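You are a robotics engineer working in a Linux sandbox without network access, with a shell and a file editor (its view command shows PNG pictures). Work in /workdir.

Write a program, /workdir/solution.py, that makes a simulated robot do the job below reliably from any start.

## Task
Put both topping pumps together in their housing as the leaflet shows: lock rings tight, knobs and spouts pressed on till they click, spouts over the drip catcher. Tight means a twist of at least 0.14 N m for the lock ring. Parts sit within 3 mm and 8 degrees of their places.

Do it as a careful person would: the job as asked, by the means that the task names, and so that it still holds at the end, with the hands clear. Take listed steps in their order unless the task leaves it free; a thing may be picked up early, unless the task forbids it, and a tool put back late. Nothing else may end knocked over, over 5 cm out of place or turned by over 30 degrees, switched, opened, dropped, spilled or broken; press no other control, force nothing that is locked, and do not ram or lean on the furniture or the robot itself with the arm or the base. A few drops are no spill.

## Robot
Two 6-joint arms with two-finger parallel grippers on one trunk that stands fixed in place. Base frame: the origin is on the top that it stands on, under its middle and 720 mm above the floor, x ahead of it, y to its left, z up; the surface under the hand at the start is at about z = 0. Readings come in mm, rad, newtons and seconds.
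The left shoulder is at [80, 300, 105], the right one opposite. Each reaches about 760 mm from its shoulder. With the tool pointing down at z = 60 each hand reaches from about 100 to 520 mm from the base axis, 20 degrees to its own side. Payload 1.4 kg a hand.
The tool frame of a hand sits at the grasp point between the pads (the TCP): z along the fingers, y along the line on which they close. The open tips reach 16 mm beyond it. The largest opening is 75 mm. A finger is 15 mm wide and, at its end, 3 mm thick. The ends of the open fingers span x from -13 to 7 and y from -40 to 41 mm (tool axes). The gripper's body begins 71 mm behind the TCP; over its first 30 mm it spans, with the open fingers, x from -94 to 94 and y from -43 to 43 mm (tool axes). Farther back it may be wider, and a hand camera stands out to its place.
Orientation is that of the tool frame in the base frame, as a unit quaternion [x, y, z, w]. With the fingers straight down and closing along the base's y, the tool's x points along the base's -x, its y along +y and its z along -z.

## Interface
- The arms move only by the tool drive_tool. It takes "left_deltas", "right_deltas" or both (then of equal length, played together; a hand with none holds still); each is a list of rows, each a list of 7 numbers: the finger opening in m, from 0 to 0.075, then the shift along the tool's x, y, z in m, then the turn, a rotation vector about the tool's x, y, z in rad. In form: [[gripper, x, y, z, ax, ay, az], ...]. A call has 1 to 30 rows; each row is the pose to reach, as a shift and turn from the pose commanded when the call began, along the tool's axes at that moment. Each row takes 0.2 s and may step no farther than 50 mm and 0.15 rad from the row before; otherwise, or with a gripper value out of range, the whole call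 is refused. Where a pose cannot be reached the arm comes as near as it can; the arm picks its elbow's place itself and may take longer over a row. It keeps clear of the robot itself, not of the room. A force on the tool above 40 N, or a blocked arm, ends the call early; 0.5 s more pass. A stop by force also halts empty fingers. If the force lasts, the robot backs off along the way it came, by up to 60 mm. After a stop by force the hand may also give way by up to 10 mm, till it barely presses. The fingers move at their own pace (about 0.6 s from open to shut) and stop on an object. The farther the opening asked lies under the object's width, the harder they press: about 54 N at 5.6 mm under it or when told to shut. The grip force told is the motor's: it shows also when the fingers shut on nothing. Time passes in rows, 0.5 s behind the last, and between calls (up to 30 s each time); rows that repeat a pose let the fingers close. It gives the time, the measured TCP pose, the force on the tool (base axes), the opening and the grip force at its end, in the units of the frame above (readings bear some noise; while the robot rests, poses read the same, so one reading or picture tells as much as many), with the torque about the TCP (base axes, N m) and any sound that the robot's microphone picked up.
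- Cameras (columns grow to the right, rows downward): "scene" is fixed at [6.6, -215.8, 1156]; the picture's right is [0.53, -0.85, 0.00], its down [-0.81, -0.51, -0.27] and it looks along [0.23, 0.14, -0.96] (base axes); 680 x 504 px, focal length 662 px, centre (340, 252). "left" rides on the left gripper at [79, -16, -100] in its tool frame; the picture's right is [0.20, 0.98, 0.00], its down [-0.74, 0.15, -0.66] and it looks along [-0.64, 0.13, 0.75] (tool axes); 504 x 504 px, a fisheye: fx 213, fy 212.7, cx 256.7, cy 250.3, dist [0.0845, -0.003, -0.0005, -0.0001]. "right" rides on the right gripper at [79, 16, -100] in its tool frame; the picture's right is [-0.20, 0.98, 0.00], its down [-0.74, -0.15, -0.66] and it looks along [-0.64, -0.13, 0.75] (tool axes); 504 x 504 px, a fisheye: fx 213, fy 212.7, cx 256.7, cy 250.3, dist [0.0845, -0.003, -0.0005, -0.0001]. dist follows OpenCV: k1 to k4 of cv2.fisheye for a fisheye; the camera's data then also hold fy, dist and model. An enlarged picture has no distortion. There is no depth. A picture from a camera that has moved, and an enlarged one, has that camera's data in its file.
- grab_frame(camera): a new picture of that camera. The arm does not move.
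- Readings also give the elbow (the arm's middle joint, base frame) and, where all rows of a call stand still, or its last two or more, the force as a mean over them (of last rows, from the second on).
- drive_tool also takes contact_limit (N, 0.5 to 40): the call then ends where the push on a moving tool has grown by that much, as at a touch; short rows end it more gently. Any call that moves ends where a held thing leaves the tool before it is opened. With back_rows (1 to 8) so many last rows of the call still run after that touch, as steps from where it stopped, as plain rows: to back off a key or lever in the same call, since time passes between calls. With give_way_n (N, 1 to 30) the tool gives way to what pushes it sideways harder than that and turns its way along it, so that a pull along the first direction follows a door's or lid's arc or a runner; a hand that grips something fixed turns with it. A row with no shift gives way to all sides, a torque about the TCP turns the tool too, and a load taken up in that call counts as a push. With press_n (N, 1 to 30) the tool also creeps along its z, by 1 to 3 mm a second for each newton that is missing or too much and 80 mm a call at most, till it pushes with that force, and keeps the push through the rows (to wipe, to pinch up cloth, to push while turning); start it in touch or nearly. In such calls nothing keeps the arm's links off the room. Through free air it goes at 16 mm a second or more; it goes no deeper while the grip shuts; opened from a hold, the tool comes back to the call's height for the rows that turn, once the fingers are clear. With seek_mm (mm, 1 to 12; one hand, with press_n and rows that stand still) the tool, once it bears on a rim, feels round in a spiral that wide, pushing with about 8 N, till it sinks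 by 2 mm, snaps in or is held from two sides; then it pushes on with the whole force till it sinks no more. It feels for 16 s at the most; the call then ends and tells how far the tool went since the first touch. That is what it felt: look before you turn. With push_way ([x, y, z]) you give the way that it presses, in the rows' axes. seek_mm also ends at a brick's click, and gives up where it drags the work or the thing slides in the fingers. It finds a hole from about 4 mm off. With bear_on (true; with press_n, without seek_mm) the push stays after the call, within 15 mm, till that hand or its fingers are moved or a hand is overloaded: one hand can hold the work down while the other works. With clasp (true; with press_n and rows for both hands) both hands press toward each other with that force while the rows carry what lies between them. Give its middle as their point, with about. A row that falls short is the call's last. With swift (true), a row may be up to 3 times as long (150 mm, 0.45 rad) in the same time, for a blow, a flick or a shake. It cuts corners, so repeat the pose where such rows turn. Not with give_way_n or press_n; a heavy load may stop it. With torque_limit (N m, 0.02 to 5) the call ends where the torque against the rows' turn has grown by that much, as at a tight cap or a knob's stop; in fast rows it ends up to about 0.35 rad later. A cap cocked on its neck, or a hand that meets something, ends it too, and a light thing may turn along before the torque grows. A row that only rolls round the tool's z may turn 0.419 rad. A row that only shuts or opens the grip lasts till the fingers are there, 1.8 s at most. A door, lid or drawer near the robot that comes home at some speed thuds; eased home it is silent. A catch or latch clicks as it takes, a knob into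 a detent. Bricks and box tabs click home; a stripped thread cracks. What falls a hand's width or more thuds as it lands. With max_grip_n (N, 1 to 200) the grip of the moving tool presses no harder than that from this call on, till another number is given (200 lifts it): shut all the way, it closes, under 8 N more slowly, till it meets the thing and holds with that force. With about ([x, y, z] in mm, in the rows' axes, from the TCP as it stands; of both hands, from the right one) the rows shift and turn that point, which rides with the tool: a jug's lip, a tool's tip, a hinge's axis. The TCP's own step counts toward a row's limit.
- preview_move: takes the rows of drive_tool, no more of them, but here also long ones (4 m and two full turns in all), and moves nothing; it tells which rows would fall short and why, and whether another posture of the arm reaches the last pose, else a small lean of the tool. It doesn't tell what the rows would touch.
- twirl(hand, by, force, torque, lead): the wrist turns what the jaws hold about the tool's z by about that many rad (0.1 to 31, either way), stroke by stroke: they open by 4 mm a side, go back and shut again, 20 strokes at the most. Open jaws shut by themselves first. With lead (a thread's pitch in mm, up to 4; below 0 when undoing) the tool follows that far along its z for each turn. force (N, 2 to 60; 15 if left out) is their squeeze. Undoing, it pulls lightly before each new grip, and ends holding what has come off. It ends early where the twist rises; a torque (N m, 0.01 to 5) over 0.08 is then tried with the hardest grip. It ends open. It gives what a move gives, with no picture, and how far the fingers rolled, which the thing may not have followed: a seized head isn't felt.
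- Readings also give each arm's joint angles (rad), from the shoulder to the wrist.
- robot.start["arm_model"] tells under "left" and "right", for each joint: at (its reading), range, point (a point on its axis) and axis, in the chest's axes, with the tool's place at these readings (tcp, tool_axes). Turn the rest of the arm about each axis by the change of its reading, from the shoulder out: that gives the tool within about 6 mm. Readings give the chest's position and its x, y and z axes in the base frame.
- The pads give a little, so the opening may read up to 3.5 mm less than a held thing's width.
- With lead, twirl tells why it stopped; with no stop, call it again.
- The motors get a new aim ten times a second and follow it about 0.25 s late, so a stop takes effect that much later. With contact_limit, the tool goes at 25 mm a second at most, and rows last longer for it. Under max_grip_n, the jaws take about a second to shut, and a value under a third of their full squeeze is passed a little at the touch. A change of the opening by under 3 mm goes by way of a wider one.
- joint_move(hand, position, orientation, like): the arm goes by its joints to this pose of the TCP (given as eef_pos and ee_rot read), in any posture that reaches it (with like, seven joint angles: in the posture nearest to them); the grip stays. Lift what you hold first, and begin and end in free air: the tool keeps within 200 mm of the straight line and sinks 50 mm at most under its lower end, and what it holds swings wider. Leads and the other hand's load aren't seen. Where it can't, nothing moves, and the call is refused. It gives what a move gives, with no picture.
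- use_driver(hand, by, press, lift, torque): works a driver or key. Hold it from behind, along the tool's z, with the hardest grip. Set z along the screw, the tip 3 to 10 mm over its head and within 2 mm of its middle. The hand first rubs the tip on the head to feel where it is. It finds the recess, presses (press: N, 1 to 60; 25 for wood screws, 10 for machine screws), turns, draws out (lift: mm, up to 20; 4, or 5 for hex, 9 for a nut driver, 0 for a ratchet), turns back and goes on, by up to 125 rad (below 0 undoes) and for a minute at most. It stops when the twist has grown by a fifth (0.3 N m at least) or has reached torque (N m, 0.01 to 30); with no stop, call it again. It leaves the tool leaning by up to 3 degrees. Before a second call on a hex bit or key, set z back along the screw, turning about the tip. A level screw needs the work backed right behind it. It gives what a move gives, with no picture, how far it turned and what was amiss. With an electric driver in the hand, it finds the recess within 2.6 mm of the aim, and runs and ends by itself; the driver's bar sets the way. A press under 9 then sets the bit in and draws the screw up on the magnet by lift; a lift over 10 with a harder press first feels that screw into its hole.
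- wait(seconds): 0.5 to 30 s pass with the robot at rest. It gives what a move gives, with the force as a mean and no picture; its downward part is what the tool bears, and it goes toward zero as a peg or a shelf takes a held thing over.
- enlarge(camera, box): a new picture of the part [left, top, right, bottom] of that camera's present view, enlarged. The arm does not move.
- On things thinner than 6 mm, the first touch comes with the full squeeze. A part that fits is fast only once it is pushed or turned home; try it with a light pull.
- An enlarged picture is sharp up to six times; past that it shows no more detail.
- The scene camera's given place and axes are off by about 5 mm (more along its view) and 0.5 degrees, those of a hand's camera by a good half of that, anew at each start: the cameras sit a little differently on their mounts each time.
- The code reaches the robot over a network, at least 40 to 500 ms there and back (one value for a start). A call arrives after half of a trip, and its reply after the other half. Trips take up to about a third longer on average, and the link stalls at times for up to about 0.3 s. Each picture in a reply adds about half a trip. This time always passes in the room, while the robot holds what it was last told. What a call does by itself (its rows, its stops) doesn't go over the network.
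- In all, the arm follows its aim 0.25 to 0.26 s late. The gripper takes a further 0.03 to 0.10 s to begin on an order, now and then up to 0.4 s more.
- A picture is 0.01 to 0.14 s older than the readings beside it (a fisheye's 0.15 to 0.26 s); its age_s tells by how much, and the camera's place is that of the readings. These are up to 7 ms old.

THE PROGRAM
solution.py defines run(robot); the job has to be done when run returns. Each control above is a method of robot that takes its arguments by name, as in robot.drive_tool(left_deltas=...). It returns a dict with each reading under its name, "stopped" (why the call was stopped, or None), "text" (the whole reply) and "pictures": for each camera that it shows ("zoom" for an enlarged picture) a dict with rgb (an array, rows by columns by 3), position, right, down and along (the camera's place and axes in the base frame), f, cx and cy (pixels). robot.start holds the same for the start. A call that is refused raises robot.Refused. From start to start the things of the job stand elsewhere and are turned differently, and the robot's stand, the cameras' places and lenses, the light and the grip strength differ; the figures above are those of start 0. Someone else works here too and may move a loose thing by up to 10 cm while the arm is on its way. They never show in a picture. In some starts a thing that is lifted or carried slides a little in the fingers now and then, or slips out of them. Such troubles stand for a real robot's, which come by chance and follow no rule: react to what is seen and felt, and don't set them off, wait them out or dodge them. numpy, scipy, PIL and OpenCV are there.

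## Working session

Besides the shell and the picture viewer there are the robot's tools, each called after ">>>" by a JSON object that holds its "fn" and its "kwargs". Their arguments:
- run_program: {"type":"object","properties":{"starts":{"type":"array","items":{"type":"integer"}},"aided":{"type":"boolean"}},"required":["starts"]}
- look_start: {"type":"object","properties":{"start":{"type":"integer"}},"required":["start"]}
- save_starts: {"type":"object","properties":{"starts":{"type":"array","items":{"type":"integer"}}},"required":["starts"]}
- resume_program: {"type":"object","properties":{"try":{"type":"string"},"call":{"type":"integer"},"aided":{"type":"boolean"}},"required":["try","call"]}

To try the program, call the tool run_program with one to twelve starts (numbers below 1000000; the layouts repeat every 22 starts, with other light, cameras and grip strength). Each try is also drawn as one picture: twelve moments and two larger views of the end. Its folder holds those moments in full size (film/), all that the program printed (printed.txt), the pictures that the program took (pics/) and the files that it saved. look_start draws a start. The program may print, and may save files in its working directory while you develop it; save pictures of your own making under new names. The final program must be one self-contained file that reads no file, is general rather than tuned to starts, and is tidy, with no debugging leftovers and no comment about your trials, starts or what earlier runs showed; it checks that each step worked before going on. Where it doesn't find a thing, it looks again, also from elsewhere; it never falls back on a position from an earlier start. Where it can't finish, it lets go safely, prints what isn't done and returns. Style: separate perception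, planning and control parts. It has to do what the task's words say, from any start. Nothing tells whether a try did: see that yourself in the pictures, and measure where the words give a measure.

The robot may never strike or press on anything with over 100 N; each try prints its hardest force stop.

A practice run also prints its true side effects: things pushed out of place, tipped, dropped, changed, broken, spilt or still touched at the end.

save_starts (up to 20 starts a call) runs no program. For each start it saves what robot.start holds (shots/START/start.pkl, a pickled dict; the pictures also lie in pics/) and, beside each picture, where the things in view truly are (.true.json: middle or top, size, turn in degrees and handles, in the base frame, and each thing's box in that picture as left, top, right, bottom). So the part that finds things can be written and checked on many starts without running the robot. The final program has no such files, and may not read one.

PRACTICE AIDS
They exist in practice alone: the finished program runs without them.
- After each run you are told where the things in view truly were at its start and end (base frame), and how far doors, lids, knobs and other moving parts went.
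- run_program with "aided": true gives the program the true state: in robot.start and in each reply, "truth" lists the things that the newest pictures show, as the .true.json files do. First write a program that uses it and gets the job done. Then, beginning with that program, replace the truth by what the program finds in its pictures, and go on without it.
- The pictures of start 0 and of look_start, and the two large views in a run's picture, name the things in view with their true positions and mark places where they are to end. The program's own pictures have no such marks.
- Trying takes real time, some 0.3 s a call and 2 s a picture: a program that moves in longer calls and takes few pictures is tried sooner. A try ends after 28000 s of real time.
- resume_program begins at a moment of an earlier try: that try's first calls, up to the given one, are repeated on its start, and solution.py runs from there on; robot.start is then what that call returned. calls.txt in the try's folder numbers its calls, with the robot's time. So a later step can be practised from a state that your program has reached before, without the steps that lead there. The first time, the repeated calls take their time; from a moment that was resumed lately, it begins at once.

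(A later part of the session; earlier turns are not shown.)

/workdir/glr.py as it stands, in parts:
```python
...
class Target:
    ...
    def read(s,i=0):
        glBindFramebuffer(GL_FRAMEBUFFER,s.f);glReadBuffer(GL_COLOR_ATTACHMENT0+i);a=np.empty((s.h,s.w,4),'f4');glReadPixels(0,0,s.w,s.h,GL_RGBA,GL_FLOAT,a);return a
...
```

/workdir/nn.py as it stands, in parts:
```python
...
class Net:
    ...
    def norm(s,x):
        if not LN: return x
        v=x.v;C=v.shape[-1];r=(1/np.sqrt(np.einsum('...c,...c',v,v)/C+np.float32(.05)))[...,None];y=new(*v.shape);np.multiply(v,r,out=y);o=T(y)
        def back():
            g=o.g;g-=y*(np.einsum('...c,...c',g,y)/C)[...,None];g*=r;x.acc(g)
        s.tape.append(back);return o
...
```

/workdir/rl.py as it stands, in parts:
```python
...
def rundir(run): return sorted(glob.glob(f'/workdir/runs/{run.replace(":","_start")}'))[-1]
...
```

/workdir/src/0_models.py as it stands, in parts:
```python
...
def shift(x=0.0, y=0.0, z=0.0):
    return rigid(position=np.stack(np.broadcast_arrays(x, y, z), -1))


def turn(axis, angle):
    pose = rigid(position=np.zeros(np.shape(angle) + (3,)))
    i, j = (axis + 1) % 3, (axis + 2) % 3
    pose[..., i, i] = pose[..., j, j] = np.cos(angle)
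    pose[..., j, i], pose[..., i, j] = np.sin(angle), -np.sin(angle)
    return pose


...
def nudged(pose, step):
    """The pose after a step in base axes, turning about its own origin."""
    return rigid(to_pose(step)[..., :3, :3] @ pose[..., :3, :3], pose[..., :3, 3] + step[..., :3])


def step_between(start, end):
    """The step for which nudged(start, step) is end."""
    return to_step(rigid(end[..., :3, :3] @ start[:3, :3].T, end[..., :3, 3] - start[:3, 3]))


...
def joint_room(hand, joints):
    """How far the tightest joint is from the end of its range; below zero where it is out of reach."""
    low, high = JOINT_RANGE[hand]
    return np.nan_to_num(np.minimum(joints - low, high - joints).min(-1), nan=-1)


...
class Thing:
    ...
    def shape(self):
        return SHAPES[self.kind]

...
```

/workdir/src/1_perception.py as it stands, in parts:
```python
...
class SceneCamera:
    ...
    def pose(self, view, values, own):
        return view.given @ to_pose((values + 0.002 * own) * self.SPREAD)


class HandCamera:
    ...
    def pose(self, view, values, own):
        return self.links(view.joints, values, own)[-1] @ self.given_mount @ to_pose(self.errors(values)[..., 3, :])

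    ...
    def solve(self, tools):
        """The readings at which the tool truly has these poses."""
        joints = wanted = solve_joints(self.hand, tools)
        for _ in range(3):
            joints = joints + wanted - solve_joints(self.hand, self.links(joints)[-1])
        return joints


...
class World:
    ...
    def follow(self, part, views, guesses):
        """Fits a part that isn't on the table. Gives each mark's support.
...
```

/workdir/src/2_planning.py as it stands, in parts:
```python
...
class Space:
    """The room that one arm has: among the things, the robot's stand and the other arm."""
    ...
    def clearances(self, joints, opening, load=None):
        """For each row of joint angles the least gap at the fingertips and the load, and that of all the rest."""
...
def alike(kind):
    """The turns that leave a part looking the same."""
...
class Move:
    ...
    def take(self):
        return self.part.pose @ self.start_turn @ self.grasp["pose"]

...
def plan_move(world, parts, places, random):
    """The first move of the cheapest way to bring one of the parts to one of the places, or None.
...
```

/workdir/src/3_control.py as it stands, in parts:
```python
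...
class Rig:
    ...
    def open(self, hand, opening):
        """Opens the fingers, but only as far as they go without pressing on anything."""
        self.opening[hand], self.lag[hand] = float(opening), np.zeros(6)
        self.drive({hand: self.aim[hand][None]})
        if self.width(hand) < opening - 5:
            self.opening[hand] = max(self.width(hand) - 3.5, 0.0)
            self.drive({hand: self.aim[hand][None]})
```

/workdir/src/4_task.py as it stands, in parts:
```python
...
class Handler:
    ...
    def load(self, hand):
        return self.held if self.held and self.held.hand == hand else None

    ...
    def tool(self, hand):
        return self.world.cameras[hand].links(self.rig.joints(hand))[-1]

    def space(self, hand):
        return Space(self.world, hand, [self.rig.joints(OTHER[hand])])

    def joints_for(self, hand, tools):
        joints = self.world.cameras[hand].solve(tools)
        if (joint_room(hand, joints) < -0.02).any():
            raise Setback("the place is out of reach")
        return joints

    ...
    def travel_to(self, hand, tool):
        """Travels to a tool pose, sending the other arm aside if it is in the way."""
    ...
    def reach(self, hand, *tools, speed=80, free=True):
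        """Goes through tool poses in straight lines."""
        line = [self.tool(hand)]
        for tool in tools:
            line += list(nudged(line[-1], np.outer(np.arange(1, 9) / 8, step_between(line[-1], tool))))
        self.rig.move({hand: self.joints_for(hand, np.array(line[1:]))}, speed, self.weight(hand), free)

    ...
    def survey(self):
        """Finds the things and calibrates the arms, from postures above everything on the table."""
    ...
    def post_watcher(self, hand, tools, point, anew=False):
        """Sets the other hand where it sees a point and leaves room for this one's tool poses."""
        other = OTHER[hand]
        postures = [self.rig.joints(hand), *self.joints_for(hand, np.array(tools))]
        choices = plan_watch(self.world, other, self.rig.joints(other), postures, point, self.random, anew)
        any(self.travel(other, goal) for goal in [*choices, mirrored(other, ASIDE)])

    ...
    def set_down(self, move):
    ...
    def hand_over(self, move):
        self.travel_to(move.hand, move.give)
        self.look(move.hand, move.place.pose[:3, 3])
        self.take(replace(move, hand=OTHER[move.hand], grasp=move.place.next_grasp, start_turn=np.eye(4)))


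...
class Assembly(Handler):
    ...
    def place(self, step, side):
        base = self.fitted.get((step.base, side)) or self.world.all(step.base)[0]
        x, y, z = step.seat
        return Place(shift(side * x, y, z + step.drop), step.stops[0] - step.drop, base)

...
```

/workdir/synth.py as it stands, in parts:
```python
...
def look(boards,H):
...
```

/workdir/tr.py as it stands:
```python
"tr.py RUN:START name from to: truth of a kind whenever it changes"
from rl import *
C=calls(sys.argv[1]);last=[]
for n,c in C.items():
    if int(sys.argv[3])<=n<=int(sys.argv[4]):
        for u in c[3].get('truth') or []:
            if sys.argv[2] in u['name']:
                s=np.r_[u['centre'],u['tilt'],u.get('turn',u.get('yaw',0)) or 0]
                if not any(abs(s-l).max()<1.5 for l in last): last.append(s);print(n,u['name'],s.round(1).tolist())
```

```bash
cd /workdir; grep -n "SETBACK\|plan <\|STEP" runs/027_start193/log.txt | cut -c1-220; cat lg.py | head -40; cat harness.py
```

```text
30:  41   63.4  plan <jar right from [ 403. -324.   59.] to [344. -88.  12.] w58.0 g[ 0.  0. 86.] gz[ 0.   0.3 -0.9] tilt 20/20> 0.2s
69:  64  103.1  plan <jar left from [463. 357.  56.] to [349.  16.  12.] w58.0 g[ 0.  0. 86.] gz[ 0.   0.3 -0.9] tilt 15/20> 0.1s
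108:  87  147.0  plan <body right from [ 404. -221.   65.] to [ 419. -220.    8.] w33.5 g[ -0.8  -1.9 109.6] gz[ 0.1  0.3 -0.9] tilt 20/20> 1.7s
146: 108  184.1  plan <body right from [ 419. -241.   64.] to [327. -88.  26.] w33.5 g[ -1.5   1.5 109.6] gz[ 0.2 -0.2 -0.9] tilt 19/20> 0.9s
194: 137  225.1  plan <body left from [419. 176.  65.] to [435. 173.   8.] w33.5 g[  0.8  -1.9 109.6] gz[-0.1  0.3 -0.9] tilt 20/20> 0.9s
238: 166  264.8  plan <body left from [433. 198.  64.] to [334.  17.  26.] w33.5 g[  2.1   2.1 109.2] gz[-0.4 -0.4 -0.9] tilt 28/30> 0.7s
286: 195  307.6  plan <spout right from [ 199. -353.   17.] to [382. -90. 117.] w12.0 g[ 0.3  0.6 35.9] gz[-0.2 -0.3 -0.9] tilt 11/20> 2.7s
329: 225  356.3  plan <spout left from [207. 362.  13.] to [251. -71. 159.] w17.0 g[-12.1  -3.2  22.5] gz[ 1.   0.3 -0. ] tilt 6/48> 1.8s
365: 247  397.5  plan <spout right from [216. -56. 163.] to [387.  14. 117.] w10.3 g[  0.  -12.5  57.6] gz[-0.  -0.5 -0.9] tilt 54/30> 1.2s
407: 275  431.8  plan <catcher right from [ 350. -504.    9.] to [447. -40.   9.] w39.0 g[36. -6. 20.] gz[ 0.  0. -1.] tilt 1/0> 25.0s
440: 298  481.2    SETBACK it didn't go in
449: 302  491.1  plan <catcher right from [445. -40.  36.] to [ 162. -120.    0.] w38.1 g[36.4 -6.6 20.7] gz[ 0.  0. -1.] tilt 0/2> 20.6s
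475: 319  535.8  plan <catcher right from [ 160. -120.    9.] to [447. -40.   9.] w39.0 g[18.   4.6 19.9] gz[ 0.   0.2 -1. ] tilt 10/10> 28.4s
495: 328  580.7    SETBACK stopped in row 12 (right hand): the held thing left the tool; the commanded pose is now the measured one
517: 345  595.7  plan <catcher right from [210. -90.  23.] to [447. -40.   9.] w39.0 g[18.   4.6 19.9] gz[ 0.   0.2 -1. ] tilt 14/10> 28.4s
531: 352  635.1    SETBACK the fingers didn't get round the catcher
534: 352  635.1  plan <catcher left from [211. -89.  10.] to [176.  65.   0.] w39.0 g[ -0.  -14.4  19.9] gz[ 0.   0.2 -1. ] tilt 9/10> 27.2s
552: 365  683.0    SETBACK the catcher wasn't seen where it had been
555: 365  683.0  plan <catcher right from [ 191. -107.   50.] to [447. -40.   9.] w39.0 g[18.   4.6 19.9] gz[ 0.   0.2 -1. ] tilt 30/10> 32.5s
587: 386  742.8    SETBACK it didn't go in
591: 389  742.8 SETBACK GIVEUP catcher
608: 404  767.2  SETBACK the spout wasn't seen well
628: 419  788.9  SETBACK the spout wasn't seen well
649: 435  811.6  SETBACK the spout wasn't seen well
669: 450  824.7  SETBACK the spout wasn't seen well
689: 465  841.2  SETBACK the spout wasn't seen well
690: 465  841.2 SETBACK GIVEUP spout
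"lg.py RUN FROM TO [kinds]: condensed log"
import sys,re;from rl import rundir
a,b=int(sys.argv[2]),int(sys.argv[3]);kinds=sys.argv[4:];cur=''
for l in open(rundir(sys.argv[1])+'/log.txt'):
    m=re.match(r'\s*(\d+)\s+([\d.]+)(.*)',l)
    if not m:
        if a<=n<=b and not re.match(r'\s*[~^]+$',l): print(l.rstrip()[:150])
        continue
    n=int(m[1]);t=m[3].strip()
    if t.startswith('make_move'): cur=t[10:].split(' _')[0]
    if not a<=n<=b or t.startswith(('look','travel','post_w','back_off','make_move','recover')): continue
    if t.startswith('seen'):
        h,r=t.split(']',1);t=h.replace("'",'').replace(',','')+'] '+'; '.join(x.strip() for x in r.split(';') if '*' in x or any(x.strip().startswith(k) for k in kinds+[cur]))
    if t.startswith(('take','put_in','align','check_seat','set_down','press_home','insert','lower','approach')): t=re.sub('<.*>','',t)
    if t.startswith('.') and 'T' not in kinds: t=re.sub(r' T \[.*?\]','',t)
    t=re.sub(r'stops so far: \d+|head pan.*?\]|, the hardest at \d+ N|stopped in row \d+ .\w+ hand.:|; the commanded.*|.push_way.: \[.*?\]','',t)
    print(n,re.sub(r'\[ ','[',re.sub(' +',' ',t)))
"dev harness: logs, checkpoints. cfg.json: until (kind or 'survey'), resume (checkpoint path), extra (module with go(job,W))"
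import sys,os,time,pickle,json,traceback,io,shutil,numpy as np
import sol
from sol import *
np.set_printoptions(suppress=True,linewidth=200,precision=1)
NAME={'housing':'pump housing','catcher':'drip catcher','jar':'pump jar','body':'pump body','ball':'valve ball','spring':'return spring','plunger':'plunger','ring':'lock ring','brown knob':'pump knob','red knob':'pump knob','spout':'spout'}
LOG=None;DEPTH=0;W=None;JOB=None
def log(*a): print(f'{W.n:4d} {W.t:6.1f}'+' '*DEPTH,*a,file=LOG,flush=True)
def slim(r):
    r=dict(r);r['pictures']={k:dict(p,rgb=cv2.imencode('.png',np.asarray(p['rgb']))[1].tobytes()) for k,p in r.get('pictures',{}).items()};return r
class Wrap:
    def __init__(s,robot,start=None,n=0):
        s._r=robot;s.Refused=robot.Refused;s.start=start or robot.start;s.n=n;s.t=0;s.f=open('calls.pkl','wb');s.truth=robot.start.get('truth') or []
        pickle.dump((n,'start',{},s.start),s.f)
    def __getattr__(s,name):
        def call(**kw):
            try: r=getattr(s._r,name)(**kw)
            except s.Refused as e: log('REFUSED',name,e);raise
            s.n+=1;s.t=r.get('time_s',s.t);pickle.dump((s.n,name,kw,slim(r)),s.f);s.f.flush()
            s.truth=r.get('truth') or []
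            if name not in('grab_frame','enlarge'):
                for h in HANDS:
                    if h+'_deltas' in kw or kw.get('hand')==h:
                        o={k:v for k,v in kw.items() if 'deltas' not in k}
                        snd=[l for l in r['text'].split('\n') if not l.startswith(('left_','right_','left joints allow','right joints allow','time_s','chest','truth')) and l.strip()]
                        log('.',h[0],len(kw.get(h+'_deltas',[])),o or '',np.array(r[h+'_eef_pos']),'F',np.array(r.get(h+'_mean force',r[h+'_ft_force'])),'T',r[h+'_ft_torque'],'w',r[h+'_width'],r['stopped'] or '',' | '.join(snd)[:300])
            return r
        return call
def true_of(t):
    c=[u for u in W.truth if u['name']==NAME.get(t.kind)]
    if c:
        u=min(c,key=lambda u:norm(u['centre']-t.middle))
        if norm(u['centre']-t.middle)<60: return u
def gauge(world):
    "planar motion that takes truth into the world frame"
    P=[(t.middle,np.array(u['centre'])) for t in world.things if not t.hand and t.kind!='spout' for u in [true_of(t)] if u]
    if len(P)<3: return np.eye(4)
    a,b=map(np.array,zip(*P));w=np.ones(len(a))
    for k in range(8):
        ma,mb=w@a/w.sum(),w@b/w.sum();A,B=a-ma,b-mb
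        G=shift(*ma[:2])@turn(Z,np.arctan2(w@(B[:,0]*A[:,1]-B[:,1]*A[:,0]),w@(A*B)[:,:2].sum(1)))@shift(*-mb[:2])
        w=1/(1+(norm(carry(G,b)-a,axis=1)/2)**2)
    return G
def errors(world,least=0):
    G=gauge(world);out=[]
    for t in world.things:
        u=true_of(t)
        if u:
            e=t.middle-carry(G,np.array([u['centre']]))[0];d=np.degrees(lean(t.pose))
            if t.hand or norm(e)>least: out.append(f"{'*'*bool(t.hand)}{t.kind} {e} {d:.0f}/{u['tilt']}")
        elif not least or t.hand: out.append(f"{t.kind} @{t.middle.round()} {np.degrees(lean(t.pose)):.0f}")
    return '; '.join(out)
def show(a):
    if isinstance(a,Move): return f"<{a.part.kind} {a.hand} from {a.part.middle.round()} to {a.place.pose[:3,3].round()} w{a.grasp['width']} g{a.grasp['pose'][:3,3]} gz{a.grasp['pose'][:3,2]} tilt {180-np.degrees(lean(a.take)):.0f}/{180-np.degrees(lean(a.give)):.0f}>"
    if isinstance(a,(Thing,Step)): return a.kind
    if isinstance(a,np.ndarray): return str(a[:3,3] if a.shape==(4,4) else a) if a.size<17 else '..'
    return str(a) if isinstance(a,(str,int,float,bool,np.number,np.bool_)) else '_'
class Saver(pickle.Pickler):
    def persistent_id(s,o):
        if isinstance(o,Wrap): return 'robot'
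        if isinstance(o,Detector): return 'det'
        if isinstance(o,np.ndarray) and o.dtype==np.uint8 and o.ndim==3: return o.shape
class Loader(pickle.Unpickler):
    def persistent_load(s,k): return W if k=='robot' else Detector() if k=='det' else np.broadcast_to(np.uint8(0),k)
def load(path): Assembly.setbacks=0;return Loader(open(path,'rb')).load()
def checkpoint(job): Saver(open(f'ck{W.n}.pkl','wb')).dump(job)
def trace(cls,name,before=None,after=None):
    f=getattr(cls,name,None)
    if not f: return
    def g(self,*a,**k):
        global DEPTH
        if before: before(self)
        log(name,*map(show,a));DEPTH+=1;t0=time.process_time()
        try: r=f(self,*a,**k)
        except Setback as e:
            if not getattr(e,'told',0): log('SETBACK',e);e.told=1
            raise
        finally: DEPTH-=1
        if after: after(self,r)
        if isinstance(r,(bool,np.bool_,float,str)) and r is not True: log('->',name,r)
        return r
    setattr(cls,name,g)
def dump_view(world,v):
    pickle.dump(dict(call=v.call,cam=v.camera,pose=v.pose,n=sum(len(i) for i,j in v.matches.values()),opening=v.width,tools=v.tools,mount=world.cameras[v.camera].mount if v.camera!='scene' else None,
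        things=[(t.kind,t.pose if t in world.things and t.since<=v.number and not t.hand else p,h,f) for t,p,h,f in v.snap]+[(t.kind,t.pose,None,t.fitted) for t in world.things if t.since<=v.number and all(t is not s[0] for s in v.snap)]),VF);VF.flush()
def instrument():
    for n in 'travel back_off inspect search post_watcher take let_go align set_down put_in insert check_seat recover clear_hands press_home stroke lower approach slip_in hand_over'.split()+CFG.get('trace',[]): trace(Assembly,n)
    def snap(s,views):
        for v in views: v.snap=[(t,t.pose,t.hand,t.fitted) for t in s.world.things]
        log('seen',[f'{v.camera[0]}{sum(len(i) for i,j in v.matches.values())}' for v in views],errors(s.world,3),f'ev {s.held.evidence:.1f}' if s.held else '')
    trace(Assembly,'look',after=snap)
    def done(s,r):
        if 'leaflet' in s.world.missing() and CFG.get('hack'):
            m=np.mean([t.middle for t in s.world.things if 'board' in t.kind],0);t=Thing('leaflet',shift(m[0]+260,m[1])@turn(Z,-PI/2),s.world.count);s.world.things.append(t);s.world.memory=s.world.memory.extended([t])
        log('survey',to_step(gauge(s.world))*[1,1,1,1e3,1e3,1e3],errors(s.world),'MISSING',s.world.missing());checkpoint(s)
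        if CFG.get('until')=='survey': raise Stop
    trace(Assembly,'survey',after=done)
    trace(Assembly,'make_move',before=checkpoint);trace(Assembly,'tighten',before=checkpoint);trace(Assembly,'point_spout',before=checkpoint)
    for n in CFG.get('ck',[]): trace(Assembly,n,before=checkpoint)
    f=Assembly.persist
    def persist(s,kind,*a):
        if kind==CFG.get('until'): raise Stop
        try: return f(s,kind,*a)
        except Setback:
            if not CFG.get('skip') or kind=='hands': raise
            log('SETBACK GIVEUP',kind);print('GIVEUP',kind)
            if len(a)>1: return
            st=next(filter(s.open_sides,STEPS));gone=s.open_sides(st);dead={st.kind}
            for x in STEPS:
                if x.base in dead or x.kind=='ring' and 'plunger' in dead: dead.add(x.kind)
                if x.kind in dead: x.sides=tuple(y for y in x.sides if y not in gone)
    Assembly.persist=persist
    if 'steps' in CFG: STEPS[:]=[replace(s,sides=tuple(x for x in s.sides if x in CFG.get('sides',(-1,0,1)))) for s in STEPS if s.kind in CFG['steps']]
    av=World.add_view
    def add_view(w,*a,**k):
        v=av(w,*a,**k);v.call=W.n;v.snap=[(t,t.pose,t.hand,t.fitted) for t in w.things if w.count>40];v.tools={h:(JOB.rig.joints(h),JOB.rig.width(h)) for h in HANDS};v.width=None if v.camera=='scene' else JOB.rig.width(v.camera);return v
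    World.add_view=add_view
    rm=World.remember
    def remember(w,keep=0):
        for v in w.views[:len(w.views)-keep]*(len(w.views)>keep): dump_view(w,v)
        rm(w,keep)
    World.remember=remember
    pm=sol.plan_move
    def plan(*a,**k):
        t0=time.process_time();m=pm(*a,**k);log('plan',show(m),f'{time.process_time()-t0:.1f}s');return m
    sol.plan_move=plan
class Stop(Exception): pass
def run(robot):
    global LOG,W,CFG,VF,JOB
    CFG=json.load(open('/workdir/cfg.json'));LOG=open('log.txt','w');VF=open('views.pkl','wb');instrument()
    if CFG.get('resume'):
        p='/workdir/runs/'+CFG['resume'];W=Wrap(robot,pickle.load(open(os.path.dirname(p)+'/calls.pkl','rb'))[3],int(p.split('/ck')[1][:-4]));JOB=job=load(p);job.rig.reading={**job.rig.reading,**robot.start};Assembly.survey=lambda s:None
    else: W=Wrap(robot);JOB=job=Assembly(W)
    Detector.QUARTER_TURNS=CFG.get('turns',(0,1,2,3))
    if 'patience' in CFG: Assembly.PATIENCE=CFG['patience']
    try:
        if CFG.get('extra'): __import__(CFG['extra']).go(job,W,log)
        else: job.assemble()
    except Stop: pass
    except Exception: traceback.print_exc(file=LOG);print(traceback.format_exc().splitlines()[-1])
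    try:
        if CFG.get('until')!='survey': job.recover();job.persist('hands',job.clear_hands)
    except Exception: traceback.print_exc(file=LOG)
    job.world.remember();log('END cpu',time.process_time(),len(job.fitted));print('done',len(job.done),'fitted',len(job.fitted),'missing',job.world.missing())
```

```bash
cd /workdir; python3 lg.py 027:193 275 330 | cut -c1-200; python3 tr.py 027:193 "drip catcher" 275 330
```

```text
275 seen [s34 l19 r32 r57] ball [0.2 2.3 2.1] 0/0
275 plan <catcher right from [350. -504. 9.] to [447. -40. 9.] w39.0 g[36. -6. 20.] gz[0. 0. -1.] tilt 1/0> 25.0s
275 take 
275 approach 
276 . r 19 [350.5 -544.8 76.9] F [-3. 3.4 -0.3] w 50.6
277 seen [r8] ball [0.2 2.3 2.1] 0/0
278 . r 6 [351.5 -548.2 22.3] F [0.3 0.4 0.6] w 50.6
279 seen [r5] ball [0.2 2.3 2.1] 0/0
280 . r 1 {'max_grip_n': 50} [350.7 -548.6 21.8] F [0.6 -0.4 1.2] w 38.1
281 . r 5 [350.4 -548.4 62.4] F [0.4 0.3 -0.4] w 38.1
281 put_in catcher 0
282 . r 25 [444.8 -71.6 49.4] F [-0.1 -0.2 -1.4] w 38.1
282 slip_in catcher <catcher right from [350. -504. 9.] to [447. -40. 9.] w39.0 g[36. -6. 20.] gz[0. 0. -1.] tilt 1/0>
282 align 18.0
285 seen [s26 l10 r6] ball [0.2 2.2 2.1] 0/0; *catcher [1. -1.2 -0.7] 1/1 ev 1.3
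286 . r 3 [446.7 -72.5 49.7] F [1.6 0.1 -0.7] w 38.1
289 seen [s28 l9 r6] ball [0.2 2.2 2.1] 0/0; *catcher [0.8 -0.1 -1. ] 1/0 ev 1.8
289 align 18.0
292 seen [s28 l8 r5] ball [0.2 2.2 2.1] 0/0; *catcher [0.8 0. -0.9] 2/0 ev 1.7
292 align 18.0
295 seen [s27 l7 r5] ball [0.2 2.2 2.1] 0/0; *catcher [0.7 0.1 -0.8] 2/0 ev 1.6
295 align 18.0
298 seen [s28 l8 r6] ball [0.2 2.2 2.1] 0/0; *catcher [0.7 0. -0.8] 2/0 ev 1.7
298 SETBACK it didn't go in
301 seen [s28 l9 r6] *catcher [0.6 0.1 -0.6] 2/0 ev 1.8
301 check_seat body 0 _
302 . r 3 [447.4 -72.6 59.1] F [-0.6 -0.1 -1.1] w 38.1
302 plan <catcher right from [445. -40. 36.] to [162. -120. 0.] w38.1 g[36.4 -6.6 20.7] gz[0. 0. -1.] tilt 0/2> 20.6s
302 set_down 
303 . r 30 [246.5 -81.3 174.4] F [2.7 1.9 1.2] w 38.1
304 . r 8 [206.4 -99.6 71.4] F [0.1 1.1 0.3] w 38.1
304 lower 45.0 -1.5
304 align 45.0
307 seen [s10 l9 r19] *catcher [-1. -0.1 0.7] 2/2 ev 2.9
308 . r 3 [206.1 -102.8 70.4] F [-2.1 -2.3 -1.6] w 38.1
311 seen [s9 l9 r19] *catcher [-0.6 -0.6 -0.3] 1/0 ev 3.0
312 . r 7 [205.6 -101.3 50.7] F [-0.8 -0.5 -0.8] w 38.1
313 . r 5 [204. -101.9 24.7] F [0.2 -0.4 -1.1] w 38.1
313 -> lower 1.554968598481544
313 let_go catcher
314 . r 2 [203.1 -102.1 24.5] F [-0.5 0.6 -0.1] w 38.1
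315 . r 1 [202.6 -102.6 24.2] F [0.5 0.2 -0.1] w 50.1
316 . r 6 [202.7 -106.1 75.7] F [-0.2 0.6 0.3] w 50.1
319 seen [s15 l6 r26] 
319 -> make_move False
319 plan <catcher right from [160. -120. 9.] to [447. -40. 9.] w39.0 g[18. 4.6 19.9] gz[0. 0.2 -1. ] tilt 10/10> 28.4s
319 take 
319 approach 
320 . r 4 [185.4 -106.9 79.3] F [0.7 -0.1 0.3] w 50.1
321 seen [r26] 
322 . r 6 [182.1 -97.3 26.4] F [-1. -2.3 -0.3] w 50.1
323 seen [r15] 
324 . r 3 [182.3 -96.9 25.9] F [0.3 -0.6 2. ] w 50.1
325 seen [r16] 
326 . r 1 {'max_grip_n': 50} [181.9 -96.8 25.9] F [-0.1 -0.7 3.1] w 38.2
327 . r 5 [181.7 -97.5 68. ] F [0.3 -0.5 -1.6] w 38.2
327 put_in catcher 0
328 . r 30 [269.5 -56.2 207.5] F [-0.3 0.1 -0.4] w 0.0 the held thing left the tool
328 SETBACK the held thing left the tool
329 . r 1 [268.8 -57.8 207. ] F [0.1 0.8 0.5] w 48.8
330 . r 6 [260.2 -75.8 256.3] F [-0.4 -0.1 -1.2] w 48.8
330 search catcher _
330 inspect [249.8 -82.4 25.2]
275 drip catcher [359.0, -503.0, 10.0, 0.0, 91.0]
281 drip catcher [358.0, -505.0, 50.0, 0.0, 91.0]
282 drip catcher [452.0, -40.0, 36.0, 1.0, 88.0]
286 drip catcher [454.0, -42.0, 37.0, 0.0, 88.0]
302 drip catcher [455.0, -41.0, 46.0, 0.0, 88.0]
303 drip catcher [212.0, -82.0, 159.0, 10.0, 178.0]
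304 drip catcher [173.0, -118.0, 56.0, 2.0, -161.0]
308 drip catcher [173.0, -121.0, 56.0, 1.0, -160.0]
312 drip catcher [172.0, -120.0, 36.0, 0.0, -159.0]
313 drip catcher [171.0, -122.0, 11.0, 0.0, -159.0]
327 drip catcher [170.0, -122.0, 51.0, 1.0, -159.0]
328 drip catcher [212.0, -92.0, 52.0, 29.0, 174.0]
```

```bash
cd /workdir; cat near.py; ls runs/027_start193 | tr '\n' ' '; cat > t_ease.py <<'E'
import sys,harness;from harness import *;from rl import rundir
job=load(rundir(sys.argv[1])+f'/ck{sys.argv[2]}.pkl')
for t in job.world.things:
    if t.shape.flat or t.fitted: print(t.kind,t.pose[:3,3],np.degrees(np.arctan2(t.pose[1,0],t.pose[0,0])).round())
part=job.held;hand=part.hand;step=STEPS[-1];place=job.place(step,0);space=Space(job.world,hand)
gives=[place.pose@a@inv(part.in_hand) for a in alike('catcher')];give=min(gives,key=lambda g:norm(step_between(g,job.tool(hand))[3:]))
print(give, space.model.solve(give).round(2), space.clearances(space.model.solve(give)[None],part.width))
corner,legs=LEAD_INS['catcher']
def tools(leg, signs, share):
    x, y, z, dip_x, dip_y = (np.array(leg) * [*signs, 1, *signs]).T
    pivot = place.pose @ shift(*np.multiply(corner, signs))
    return pivot @ shift(x, y, z) @ turn(X, -share * dip_y) @ turn(Y, share * dip_x) @ inv(pivot) @ give
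np.set_printoptions(precision=2)
for s in [(x,y) for x in(-1,1) for y in(-1,1)]:
  for share in (1,.6,.35,0):
    j=space.model.solve(tools(np.minimum(legs[0]+legs[1],[3,3,100,1,1]),s,share))
    print(s,share,joint_room(hand,j).min().round(2),np.array(space.clearances(j,part.width)).min(1))
E
python3 t_ease.py 027:193 302
```

```text
"near.py RUN:START hand ck calls...: what the arm is nearest to"
from rl import *
import sol,harness
from sol import *
np.set_printoptions(suppress=True,precision=2,linewidth=200)
run,hand,ck=sys.argv[1:4];C=calls(run);job=harness.load(f'{rundir(run)}/ck{ck}.pkl');w=job.world;sp=Space(w,hand);names=['stand','footR','footL','shR','shL']+[t.kind for t in w.things if not t.hand]
for n in map(int,sys.argv[4:]):
    job.rig.reading=C[n][3];q=job.rig.joints(hand);b=sp.balls(q,job.rig.width(hand),job.load(hand))[:-2];T=job.tool(hand);d=[(solid_distance(carry(tb,b[:,:3]),s)-b[:,3]) for tb,s in sp.bodies]
    print(n,T[:3,3].round(),'q',q,'room',joint_room(hand,q).round(2),'T',C[n][3][hand+'_ft_torque'],*[(names[j],round(d[j].min()),carry(inv(T),b[d[j].argmin(),None,:3])[0].round().tolist()) for j in np.argsort([x.min() for x in d])[:4]],'self',least_gap(b[:-LIMB_BALLS+2],sp.balls(q,40.)[-8:]).round())
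calls.pkl calls.txt ck108.pkl ck137.pkl ck166.pkl ck195.pkl ck225.pkl ck247.pkl ck260.pkl ck270.pkl ck275.pkl ck302.pkl ck319.pkl ck345.pkl ck352.pkl ck365.pkl ck37.pkl ck389.pkl ck404.pkl ck41.pkl ck419.pkl ck435.pkl ck450.pkl ck465.pkl ck64.pkl ck87.pkl film film.png log.txt pics printed.txt solution.py views.pkl housing [379.7 -37.1   0. ] 87.0
left board [344.9 224.9  -0. ] -92.0
right board [ 328.8 -268.7   -0. ] -90.0
leaflet [604.6  -3.5   0. ] -90.0
jar [343.8 -87.2  12.9] 88.0
jar [349.8  16.2  12.1] 87.0
body [327.3 -89.2  25.7] 88.0
body [333.3  16.2  25.9] 87.0
spout [382.3 -91.1 118.8] 89.0
spout [387.6  13.9 118. ] 86.0
[[ -1.    0.    0.  439.2]
 [  0.    1.   -0.  -76.2]
 [ -0.   -0.   -1.   29.7]
 [  0.    0.    0.    1. ]] [0.5 0.8 1.  1.2 0.  0.5] (array([5.4]), array([-7.3]))
(-1, -1) 1 -0.02 [  3.62 -16.05]
(-1, -1) 0.6 0.1 [  3.85 -10.21]
(-1, -1) 0.35 0.17 [ 3.85 -9.59]
(-1, -1) 0 0.25 [ 3.85 -8.76]
(-1, 1) 1 0.29 [  3.85 -27.85]
(-1, 1) 0.6 0.31 [  3.85 -19.99]
(-1, 1) 0.35 0.3 [  3.85 -15.43]
(-1, 1) 0 0.2 [ 3.85 -9.13]
(1, -1) 1 -1.0 [nan nan]
(1, -1) 0.6 0.05 [ 3.85 -8.76]
(1, -1) 0.35 0.16 [ 3.85 -8.76]
(1, -1) 0 0.27 [  3.85 -12.17]
(1, 1) 1 0.24 [  3.85 -16.73]
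(1, 1) 0.6 0.27 [  3.85 -12.11]
(1, 1) 0.35 0.28 [ 3.85 -9.63]
(1, 1) 0 0.23 [ 3.85 -8.76]
```

```bash
cd /workdir; python3 near.py 027:193 right 302 286; python3 rl.py 027:193 296 297 298 -n; python3 -c "
from PIL import Image;print(Image.open('/tmp/m.png').size)"
```

```text
286 [438. -76.  47.] q [0.49 0.87 0.87 1.34 0.01 0.49] room 0.19 T [-0.02, 0.01, 0.02] ('spout', -3, [-44.0, 0.0, -110.0]) ('body', 3, [86.0, 17.0, -108.0]) ('housing', 4, [20.0, 106.0, 17.0]) ('jar', 15, [20.0, 106.0, 17.0]) self 76.0
(2448, 605)
```

View /tmp/m.png

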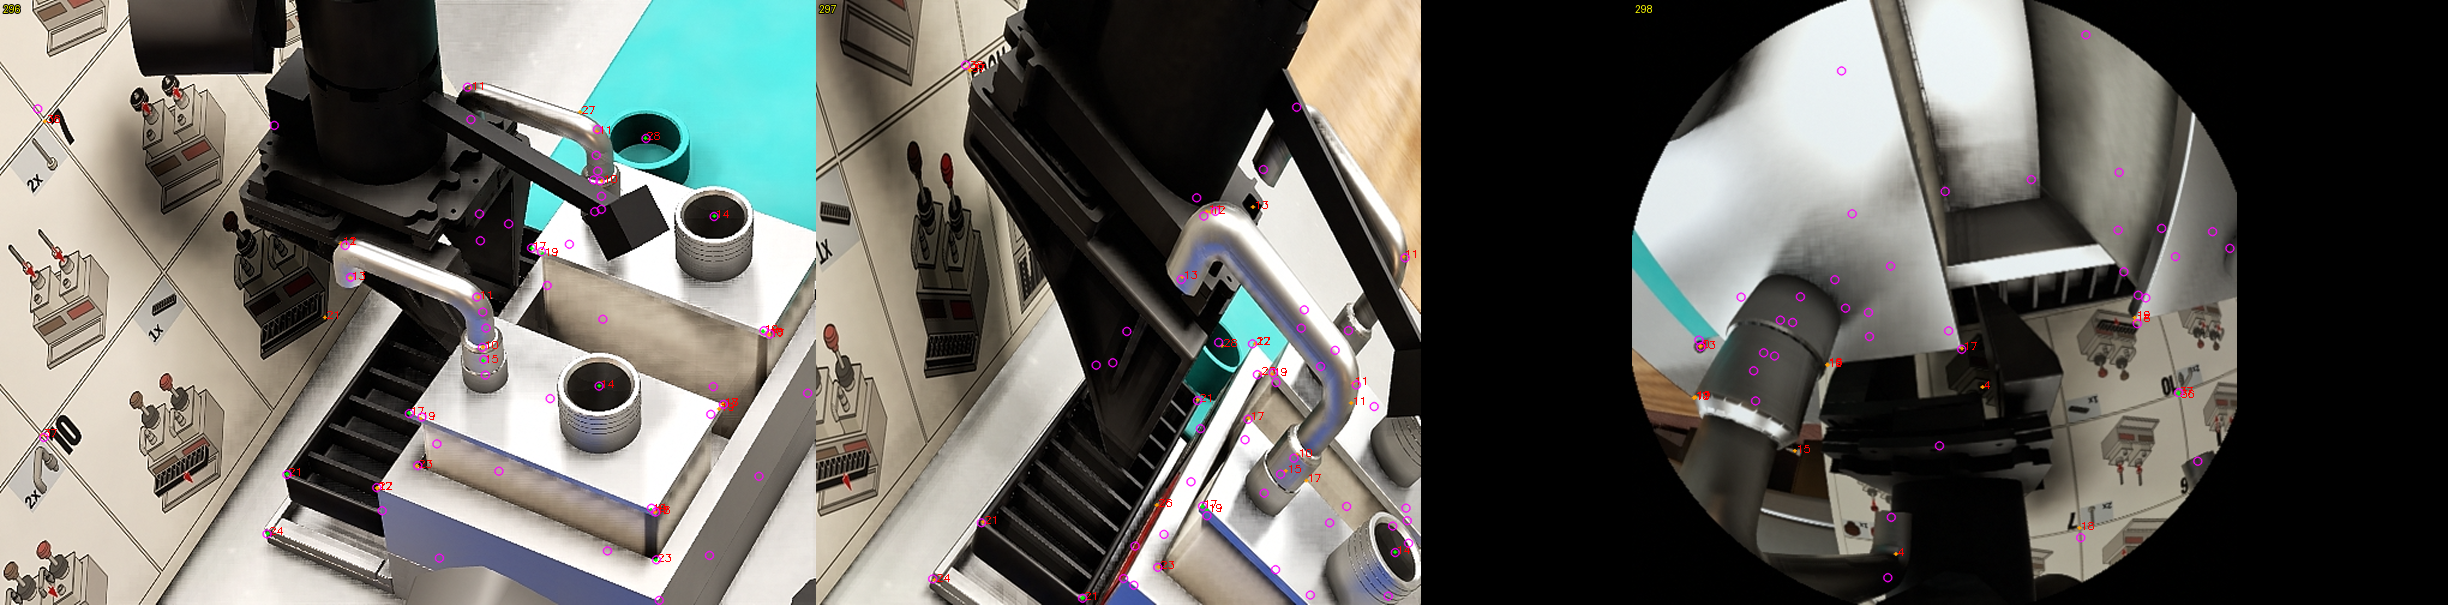

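```bash
cd /workdir; cat > x_probe.py <<'E'
import sol;from sol import *
def go(job,W,log):
    job.survey();step=STEPS[-1];place=job.place(step,0)
    while True:
        move=sol.plan_move(job.world,[job.held or job.world.all('catcher')[0]],[place],job.random)
        taking=[] if job.held else [move.take@shift(z=-STAND_OFF),move.take]
        job.post_watcher(move.hand,[*taking,move.give,shift(z=move.place.rise)@move.give],move.place.mouth)
        if not job.held: job.take(move)
        if move.place is place: break
        job.set_down(move) if move.place.next_grasp is None else job.hand_over(move)
    h=move.hand
    def tru(tag):
        job.look(h,place.mouth)
        log('PROBE',tag,(job.tool(h)-move.give)[:3,3],[(u['centre'],u['tilt'],u.get('turn')) for u in W.truth if u['name'] in('drip catcher','pump housing')])
    def touch(x,y,z,tag):
        a=job.tool(h);b=shift(x,y,z)@move.give
        line=nudged(a,np.outer(np.arange(1,9)/8,step_between(a,b)))
        st=job.rig.follow({h:job.joints_for(h,line)},12,rest=2,contact_limit=6);log('stop',st);tru(tag)
    job.travel_to(h,shift(0,50,65)@move.give);tru('start')
    job.reach(h,shift(0,50,65)@move.give)
    touch(0,50,11,'down at +50')
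    job.reach(h,shift(0,50,11)@move.give);tru('low')
    touch(0,-8,11,'slide')
    y=(job.tool(h)-move.give)[1,3]+3
    job.reach(h,shift(0,y,11)@move.give)
    touch(0,y,50,'up')
    job.reach(h,shift(0,y,11)@move.give)
    for z in (20,30,38):
        job.reach(h,shift(0,45,(job.tool(h)-move.give)[2,3])@move.give);job.reach(h,shift(0,45,z)@move.give)
        touch(0,-8,z,f'slide{z}')
    job.reach(h,shift(0,45,38)@move.give)
    raise SystemExit
E
cp cfg.json cfg_catch.json; echo '{"patience":5,"skip":1,"turns":[0],"steps":["catcher"],"extra":"x_probe"}' > cfg.json; sed -i 's/    raise SystemExit/    job.clear_hands=lambda daring:True/' x_probe.py
```

```text
(no output)
```

>>> {"fn": "run_program", "kwargs": {"starts": [210], "aided": true}}

```text
start 210: the program ran to its end; ended at 93 s after 57 calls; force stops 0; side effects: drip pan is still touched; picture: runs/028_start210/film.png
truly, at the start (base frame, mm): pump housing middle [179.0, -133.0, 41.0], turned -88.0 degrees; drip catcher middle [269.0, -582.0, 10.0], turned 168.0 degrees; pump jar middle [361.0, 239.0, 57.0], turned -1.0 degrees; pump body middle [383.0, 76.0, 65.0], turned 145.0 degrees; valve ball middle [556.0, 227.0, 8.0], turned -48.0 degrees; return spring middle [163.0, 150.0, 11.0], turned 90.0 degrees; plunger middle [142.0, 215.0, 9.0], turned 85.0 degrees; pump jar middle [523.0, -484.0, 54.0], turned -172.0 degrees; pump body middle [394.0, -328.0, 65.0], turned 83.0 degrees; valve ball middle [408.0, -142.0, 8.0], turned 86.0 degrees; return spring middle [322.0, -149.0, 35.0], turned -175.0 degrees; plunger middle [441.0, -478.0, 50.0], turned -105.0 degrees; lock ring middle [120.0, 112.0, 9.0], turned -120.0 degrees; pump knob middle [324.0, -40.0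, 13.0], turned -145.0 degrees; spout middle [431.0, 247.0, 13.0], turned 118.0 degrees; lock ring middle [382.0, -435.0, 17.0], turned -65.0 degrees
truly, at the end (base frame, mm): pump housing middle [179.0, -133.0, 41.0], turned -88.0 degrees; drip catcher middle [111.0, -85.0, 87.0], turned 92.0 degrees; pump jar middle [361.0, 239.0, 57.0], turned -1.0 degrees; pump body middle [383.0, 76.0, 65.0], turned 145.0 degrees; valve ball middle [556.0, 227.0, 8.0], turned -48.0 degrees; return spring middle [163.0, 150.0, 11.0], turned 90.0 degrees; plunger middle [142.0, 215.0, 9.0], turned 85.0 degrees; pump jar middle [523.0, -484.0, 54.0], turned -172.0 degrees; pump body middle [394.0, -328.0, 65.0], turned 83.0 degrees; valve ball middle [408.0, -142.0, 8.0], turned 86.0 degrees; return spring middle [322.0, -149.0, 35.0], turned -175.0 degrees; plunger middle [441.0, -478.0, 50.0], turned -105.0 degrees; lock ring middle [120.0, 112.0, 9.0], turned -120.0 degrees; pump knob middle [324.0, -40.0, 13.0], turned -145.0 degrees; lock ring middle [382.0, -435.0, 17.0], turned -65.0 degrees; pump knob middle [354.0, -214.0, 13.0], turned -36.0 degrees
sol.Setback: the arm fell short
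hands: there is no room to set it down
hands: there is no room to set it down
hands: there is no room to set it down
hands: there is no room to set it down
hands: there is no room to set it down
done 0 fitted 0 missing []
```

```bash
cd /workdir; python3 lg.py 028:210 37 60 T | cut -c1-260 | head -50
```

```text
37 . l 20 [226.9 -20.9 184.4] F [0. 0.2 0.5] T [-0.02, 0.03, 0.01] w 75.0
37 take 
37 approach 
38 . r 18 [243.7 -576.2 72.7] F [-0.5 1.2 0.3] T [-0.01, 0.04, 0.03] w 50.2
39 seen [r7] 
40 . r 6 [245.5 -581. 20.3] F [-0.1 -0.6 2.9] T [0.0, 0.09, -0.01] w 50.2
41 seen [r5] 
42 . r 3 [245.4 -580.8 20.4] F [-0.2 -1.7 3.7] T [0.02, 0.11, 0.01] w 50.2
43 seen [r5] 
44 . r 1 {'max_grip_n': 50} [245.1 -579.6 20.4] F [-0.2 0.3 2.7] T [0.01, 0.04, 0.04] w 38.2
45 . r 5 [245.2 -577.6 58.5] F [-0.1 -0.5 -2.2] T [0.0, 0.03, 0.02] w 38.2
46 . r 30 [239.6 -189.9 250.1] F [-0.1 -0.7 -1.3] T [0.01, -0.06, -0.04] w 38.2
47 . r 22 [105.9 -53.4 104.5] F [0.9 0.1 0.8] T [0.01, 0.03, -0.02] w 38.2
50 seen [s5 l0 r14] *catcher [-0.8 0. -0.3] 2/2 ev 2.1
50 PROBE start [-0.7 52.5 71.8] [([179.0, -133.0, 41.0], 0, None), ([111.0, -83.0, 90.0], 2, None)]
51 . r 3 [105.6 -54.7 99.7] F [-1.1 -0.1 -0.3] T [0.01, 0.01, 0.0] w 38.2
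52 . r 27 {'contact_limit': 6} [102.9 -53.6 50.6] F [-0.4 1. 0.6] T [0.05, -0.04, -0.01] w 38.2 right hand out of reach, approached as far as the arm can: row 24 (row 24: the arm would meet the robot's body; short by 4.0 mm and 0.0 rad)
52 stop the arm fell short
55 seen [s5 l0 r4] *catcher [-1.1 -0.9 0.2] 1/1 ev 0.9
55 PROBE down at +50 [-2.9 51.7 18. ] [([179.0, -133.0, 41.0], 0, None), ([109.0, -83.0, 36.0], 1, None)]
56 . r 3 [102.9 -53.7 50.6] F [0.6 -0.4 -1.1] T [0.0, -0.05, 0.0] w 38.2 right hand out of reach, approached as far as the arm can: row 1 (row 1: the arm would meet the robot's body; short by 5.0 mm and 0.017 rad)
Traceback (most recent call last):
  File "/workdir/harness.py", line 137, in run
    if CFG.get('extra'): __import__(CFG['extra']).go(job,W,log)
  File "/workdir/x_probe.py", line 22, in go
    job.reach(h,shift(0,50,11)@move.give);tru('low')
  File "/workdir/sol.py", line 1861, in reach
    self.rig.move({hand: self.joints_for(hand, np.array(line[1:]))}, speed, self.weight(hand), free)
  File "/workdir/sol.py", line 1727, in move
    raise Setback(stopped)
sol.Setback: the arm fell short
57 . r 6 [106.5 -55.3 101.2] F [0.8 0.2 -0.9] T [0.02, 0.01, -0.02] w 38.2
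57 clear_hands
57 SETBACK there is no room to set it down
57 clear_hands
57 SETBACK there is no room to set it down
57 clear_hands
57 SETBACK there is no room to set it down
57 clear_hands
57 SETBACK there is no room to set it down
57 clear_hands
57 SETBACK there is no room to set it down
Traceback (most recent call last):
  File "/workdir/harness.py", line 142, in run
    if CFG.get('until')!='survey': job.recover();job.persist('hands',job.clear_hands)
  File "/workdir/harness.py", line 103, in persist
    try: return f(s,kind,*a)
  File "/workdir/sol.py", line 2194, in persist
    raise Setback(f"too many setbacks with the {kind}")
sol.Setback: too many setbacks with the hands
```

```bash
cd /workdir; python3 - <<'E'
s=open('x_probe.py').read()
s=s.replace("    job.survey();","    HANDLING['catcher'].grips=[g for g in HANDLING['catcher'].grips if g[0][0,3]==0]\n    job.survey();").replace('0,50,','0,42,').replace('0,45,','0,42,')
open('x_probe.py','w').write(s)
E
ls runs/028_start210 | grep ck; echo '{"patience":5,"skip":1,"turns":[0],"steps":["catcher"],"extra":"x_probe","resume":"028_start210/ck36.pkl"}' > cfg.json
```

```text
ck36.pkl
```

>>> {"fn": "resume_program", "kwargs": {"try": "028_start210", "call": 36, "aided": true}}

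```text
start 210: the program ran to its end; ended at 131 s after 52 calls; force stops 0; side effects: drip pan is still touched; picture: runs/029_start210/film.png
truly, at the start (base frame, mm): pump housing middle [179.0, -133.0, 41.0], turned -88.0 degrees; drip catcher middle [269.0, -582.0, 10.0], turned 168.0 degrees; pump jar middle [361.0, 239.0, 57.0], turned -1.0 degrees; pump body middle [383.0, 76.0, 65.0], turned 145.0 degrees; valve ball middle [556.0, 227.0, 8.0], turned -48.0 degrees; return spring middle [163.0, 150.0, 11.0], turned 90.0 degrees; plunger middle [142.0, 215.0, 9.0], turned 85.0 degrees; pump jar middle [523.0, -484.0, 54.0], turned -172.0 degrees; pump body middle [394.0, -328.0, 65.0], turned 83.0 degrees; valve ball middle [408.0, -142.0, 8.0], turned 86.0 degrees; return spring middle [322.0, -149.0, 35.0], turned -175.0 degrees; plunger middle [441.0, -478.0, 50.0], turned -105.0 degrees; lock ring middle [120.0, 112.0, 9.0], turned -120.0 degrees; pump knob middle [324.0, -40.0, 13.0], turned -145.0 degrees; spout middle [431.0, 247.0, 13.0], turned 118.0 degrees; lock ring middle [382.0, -435.0, 17.0], turned -65.0 degrees
truly, at the end (base frame, mm): pump housing middle [179.0, -133.0, 41.0], turned -88.0 degrees; drip catcher middle [113.0, -93.0, 52.0], turned 93.0 degrees; pump jar middle [361.0, 239.0, 57.0], turned -1.0 degrees; pump body middle [383.0, 76.0, 65.0], turned 145.0 degrees; valve ball middle [556.0, 227.0, 8.0], turned -48.0 degrees; return spring middle [163.0, 150.0, 11.0], turned 90.0 degrees; plunger middle [142.0, 215.0, 9.0], turned 85.0 degrees; pump jar middle [523.0, -484.0, 54.0], turned -172.0 degrees; pump body middle [394.0, -328.0, 65.0], turned 83.0 degrees; valve ball middle [408.0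, -142.0, 8.0], turned 86.0 degrees; return spring middle [322.0, -149.0, 35.0], turned -175.0 degrees; plunger middle [441.0, -478.0, 50.0], turned -105.0 degrees; lock ring middle [120.0, 112.0, 9.0], turned -120.0 degrees; pump knob middle [324.0, -40.0, 13.0], turned -145.0 degrees; spout middle [431.0, 247.0, 13.0], turned 118.0 degrees; lock ring middle [382.0, -435.0, 17.0], turned -65.0 degrees
done 0 fitted 0 missing []
```

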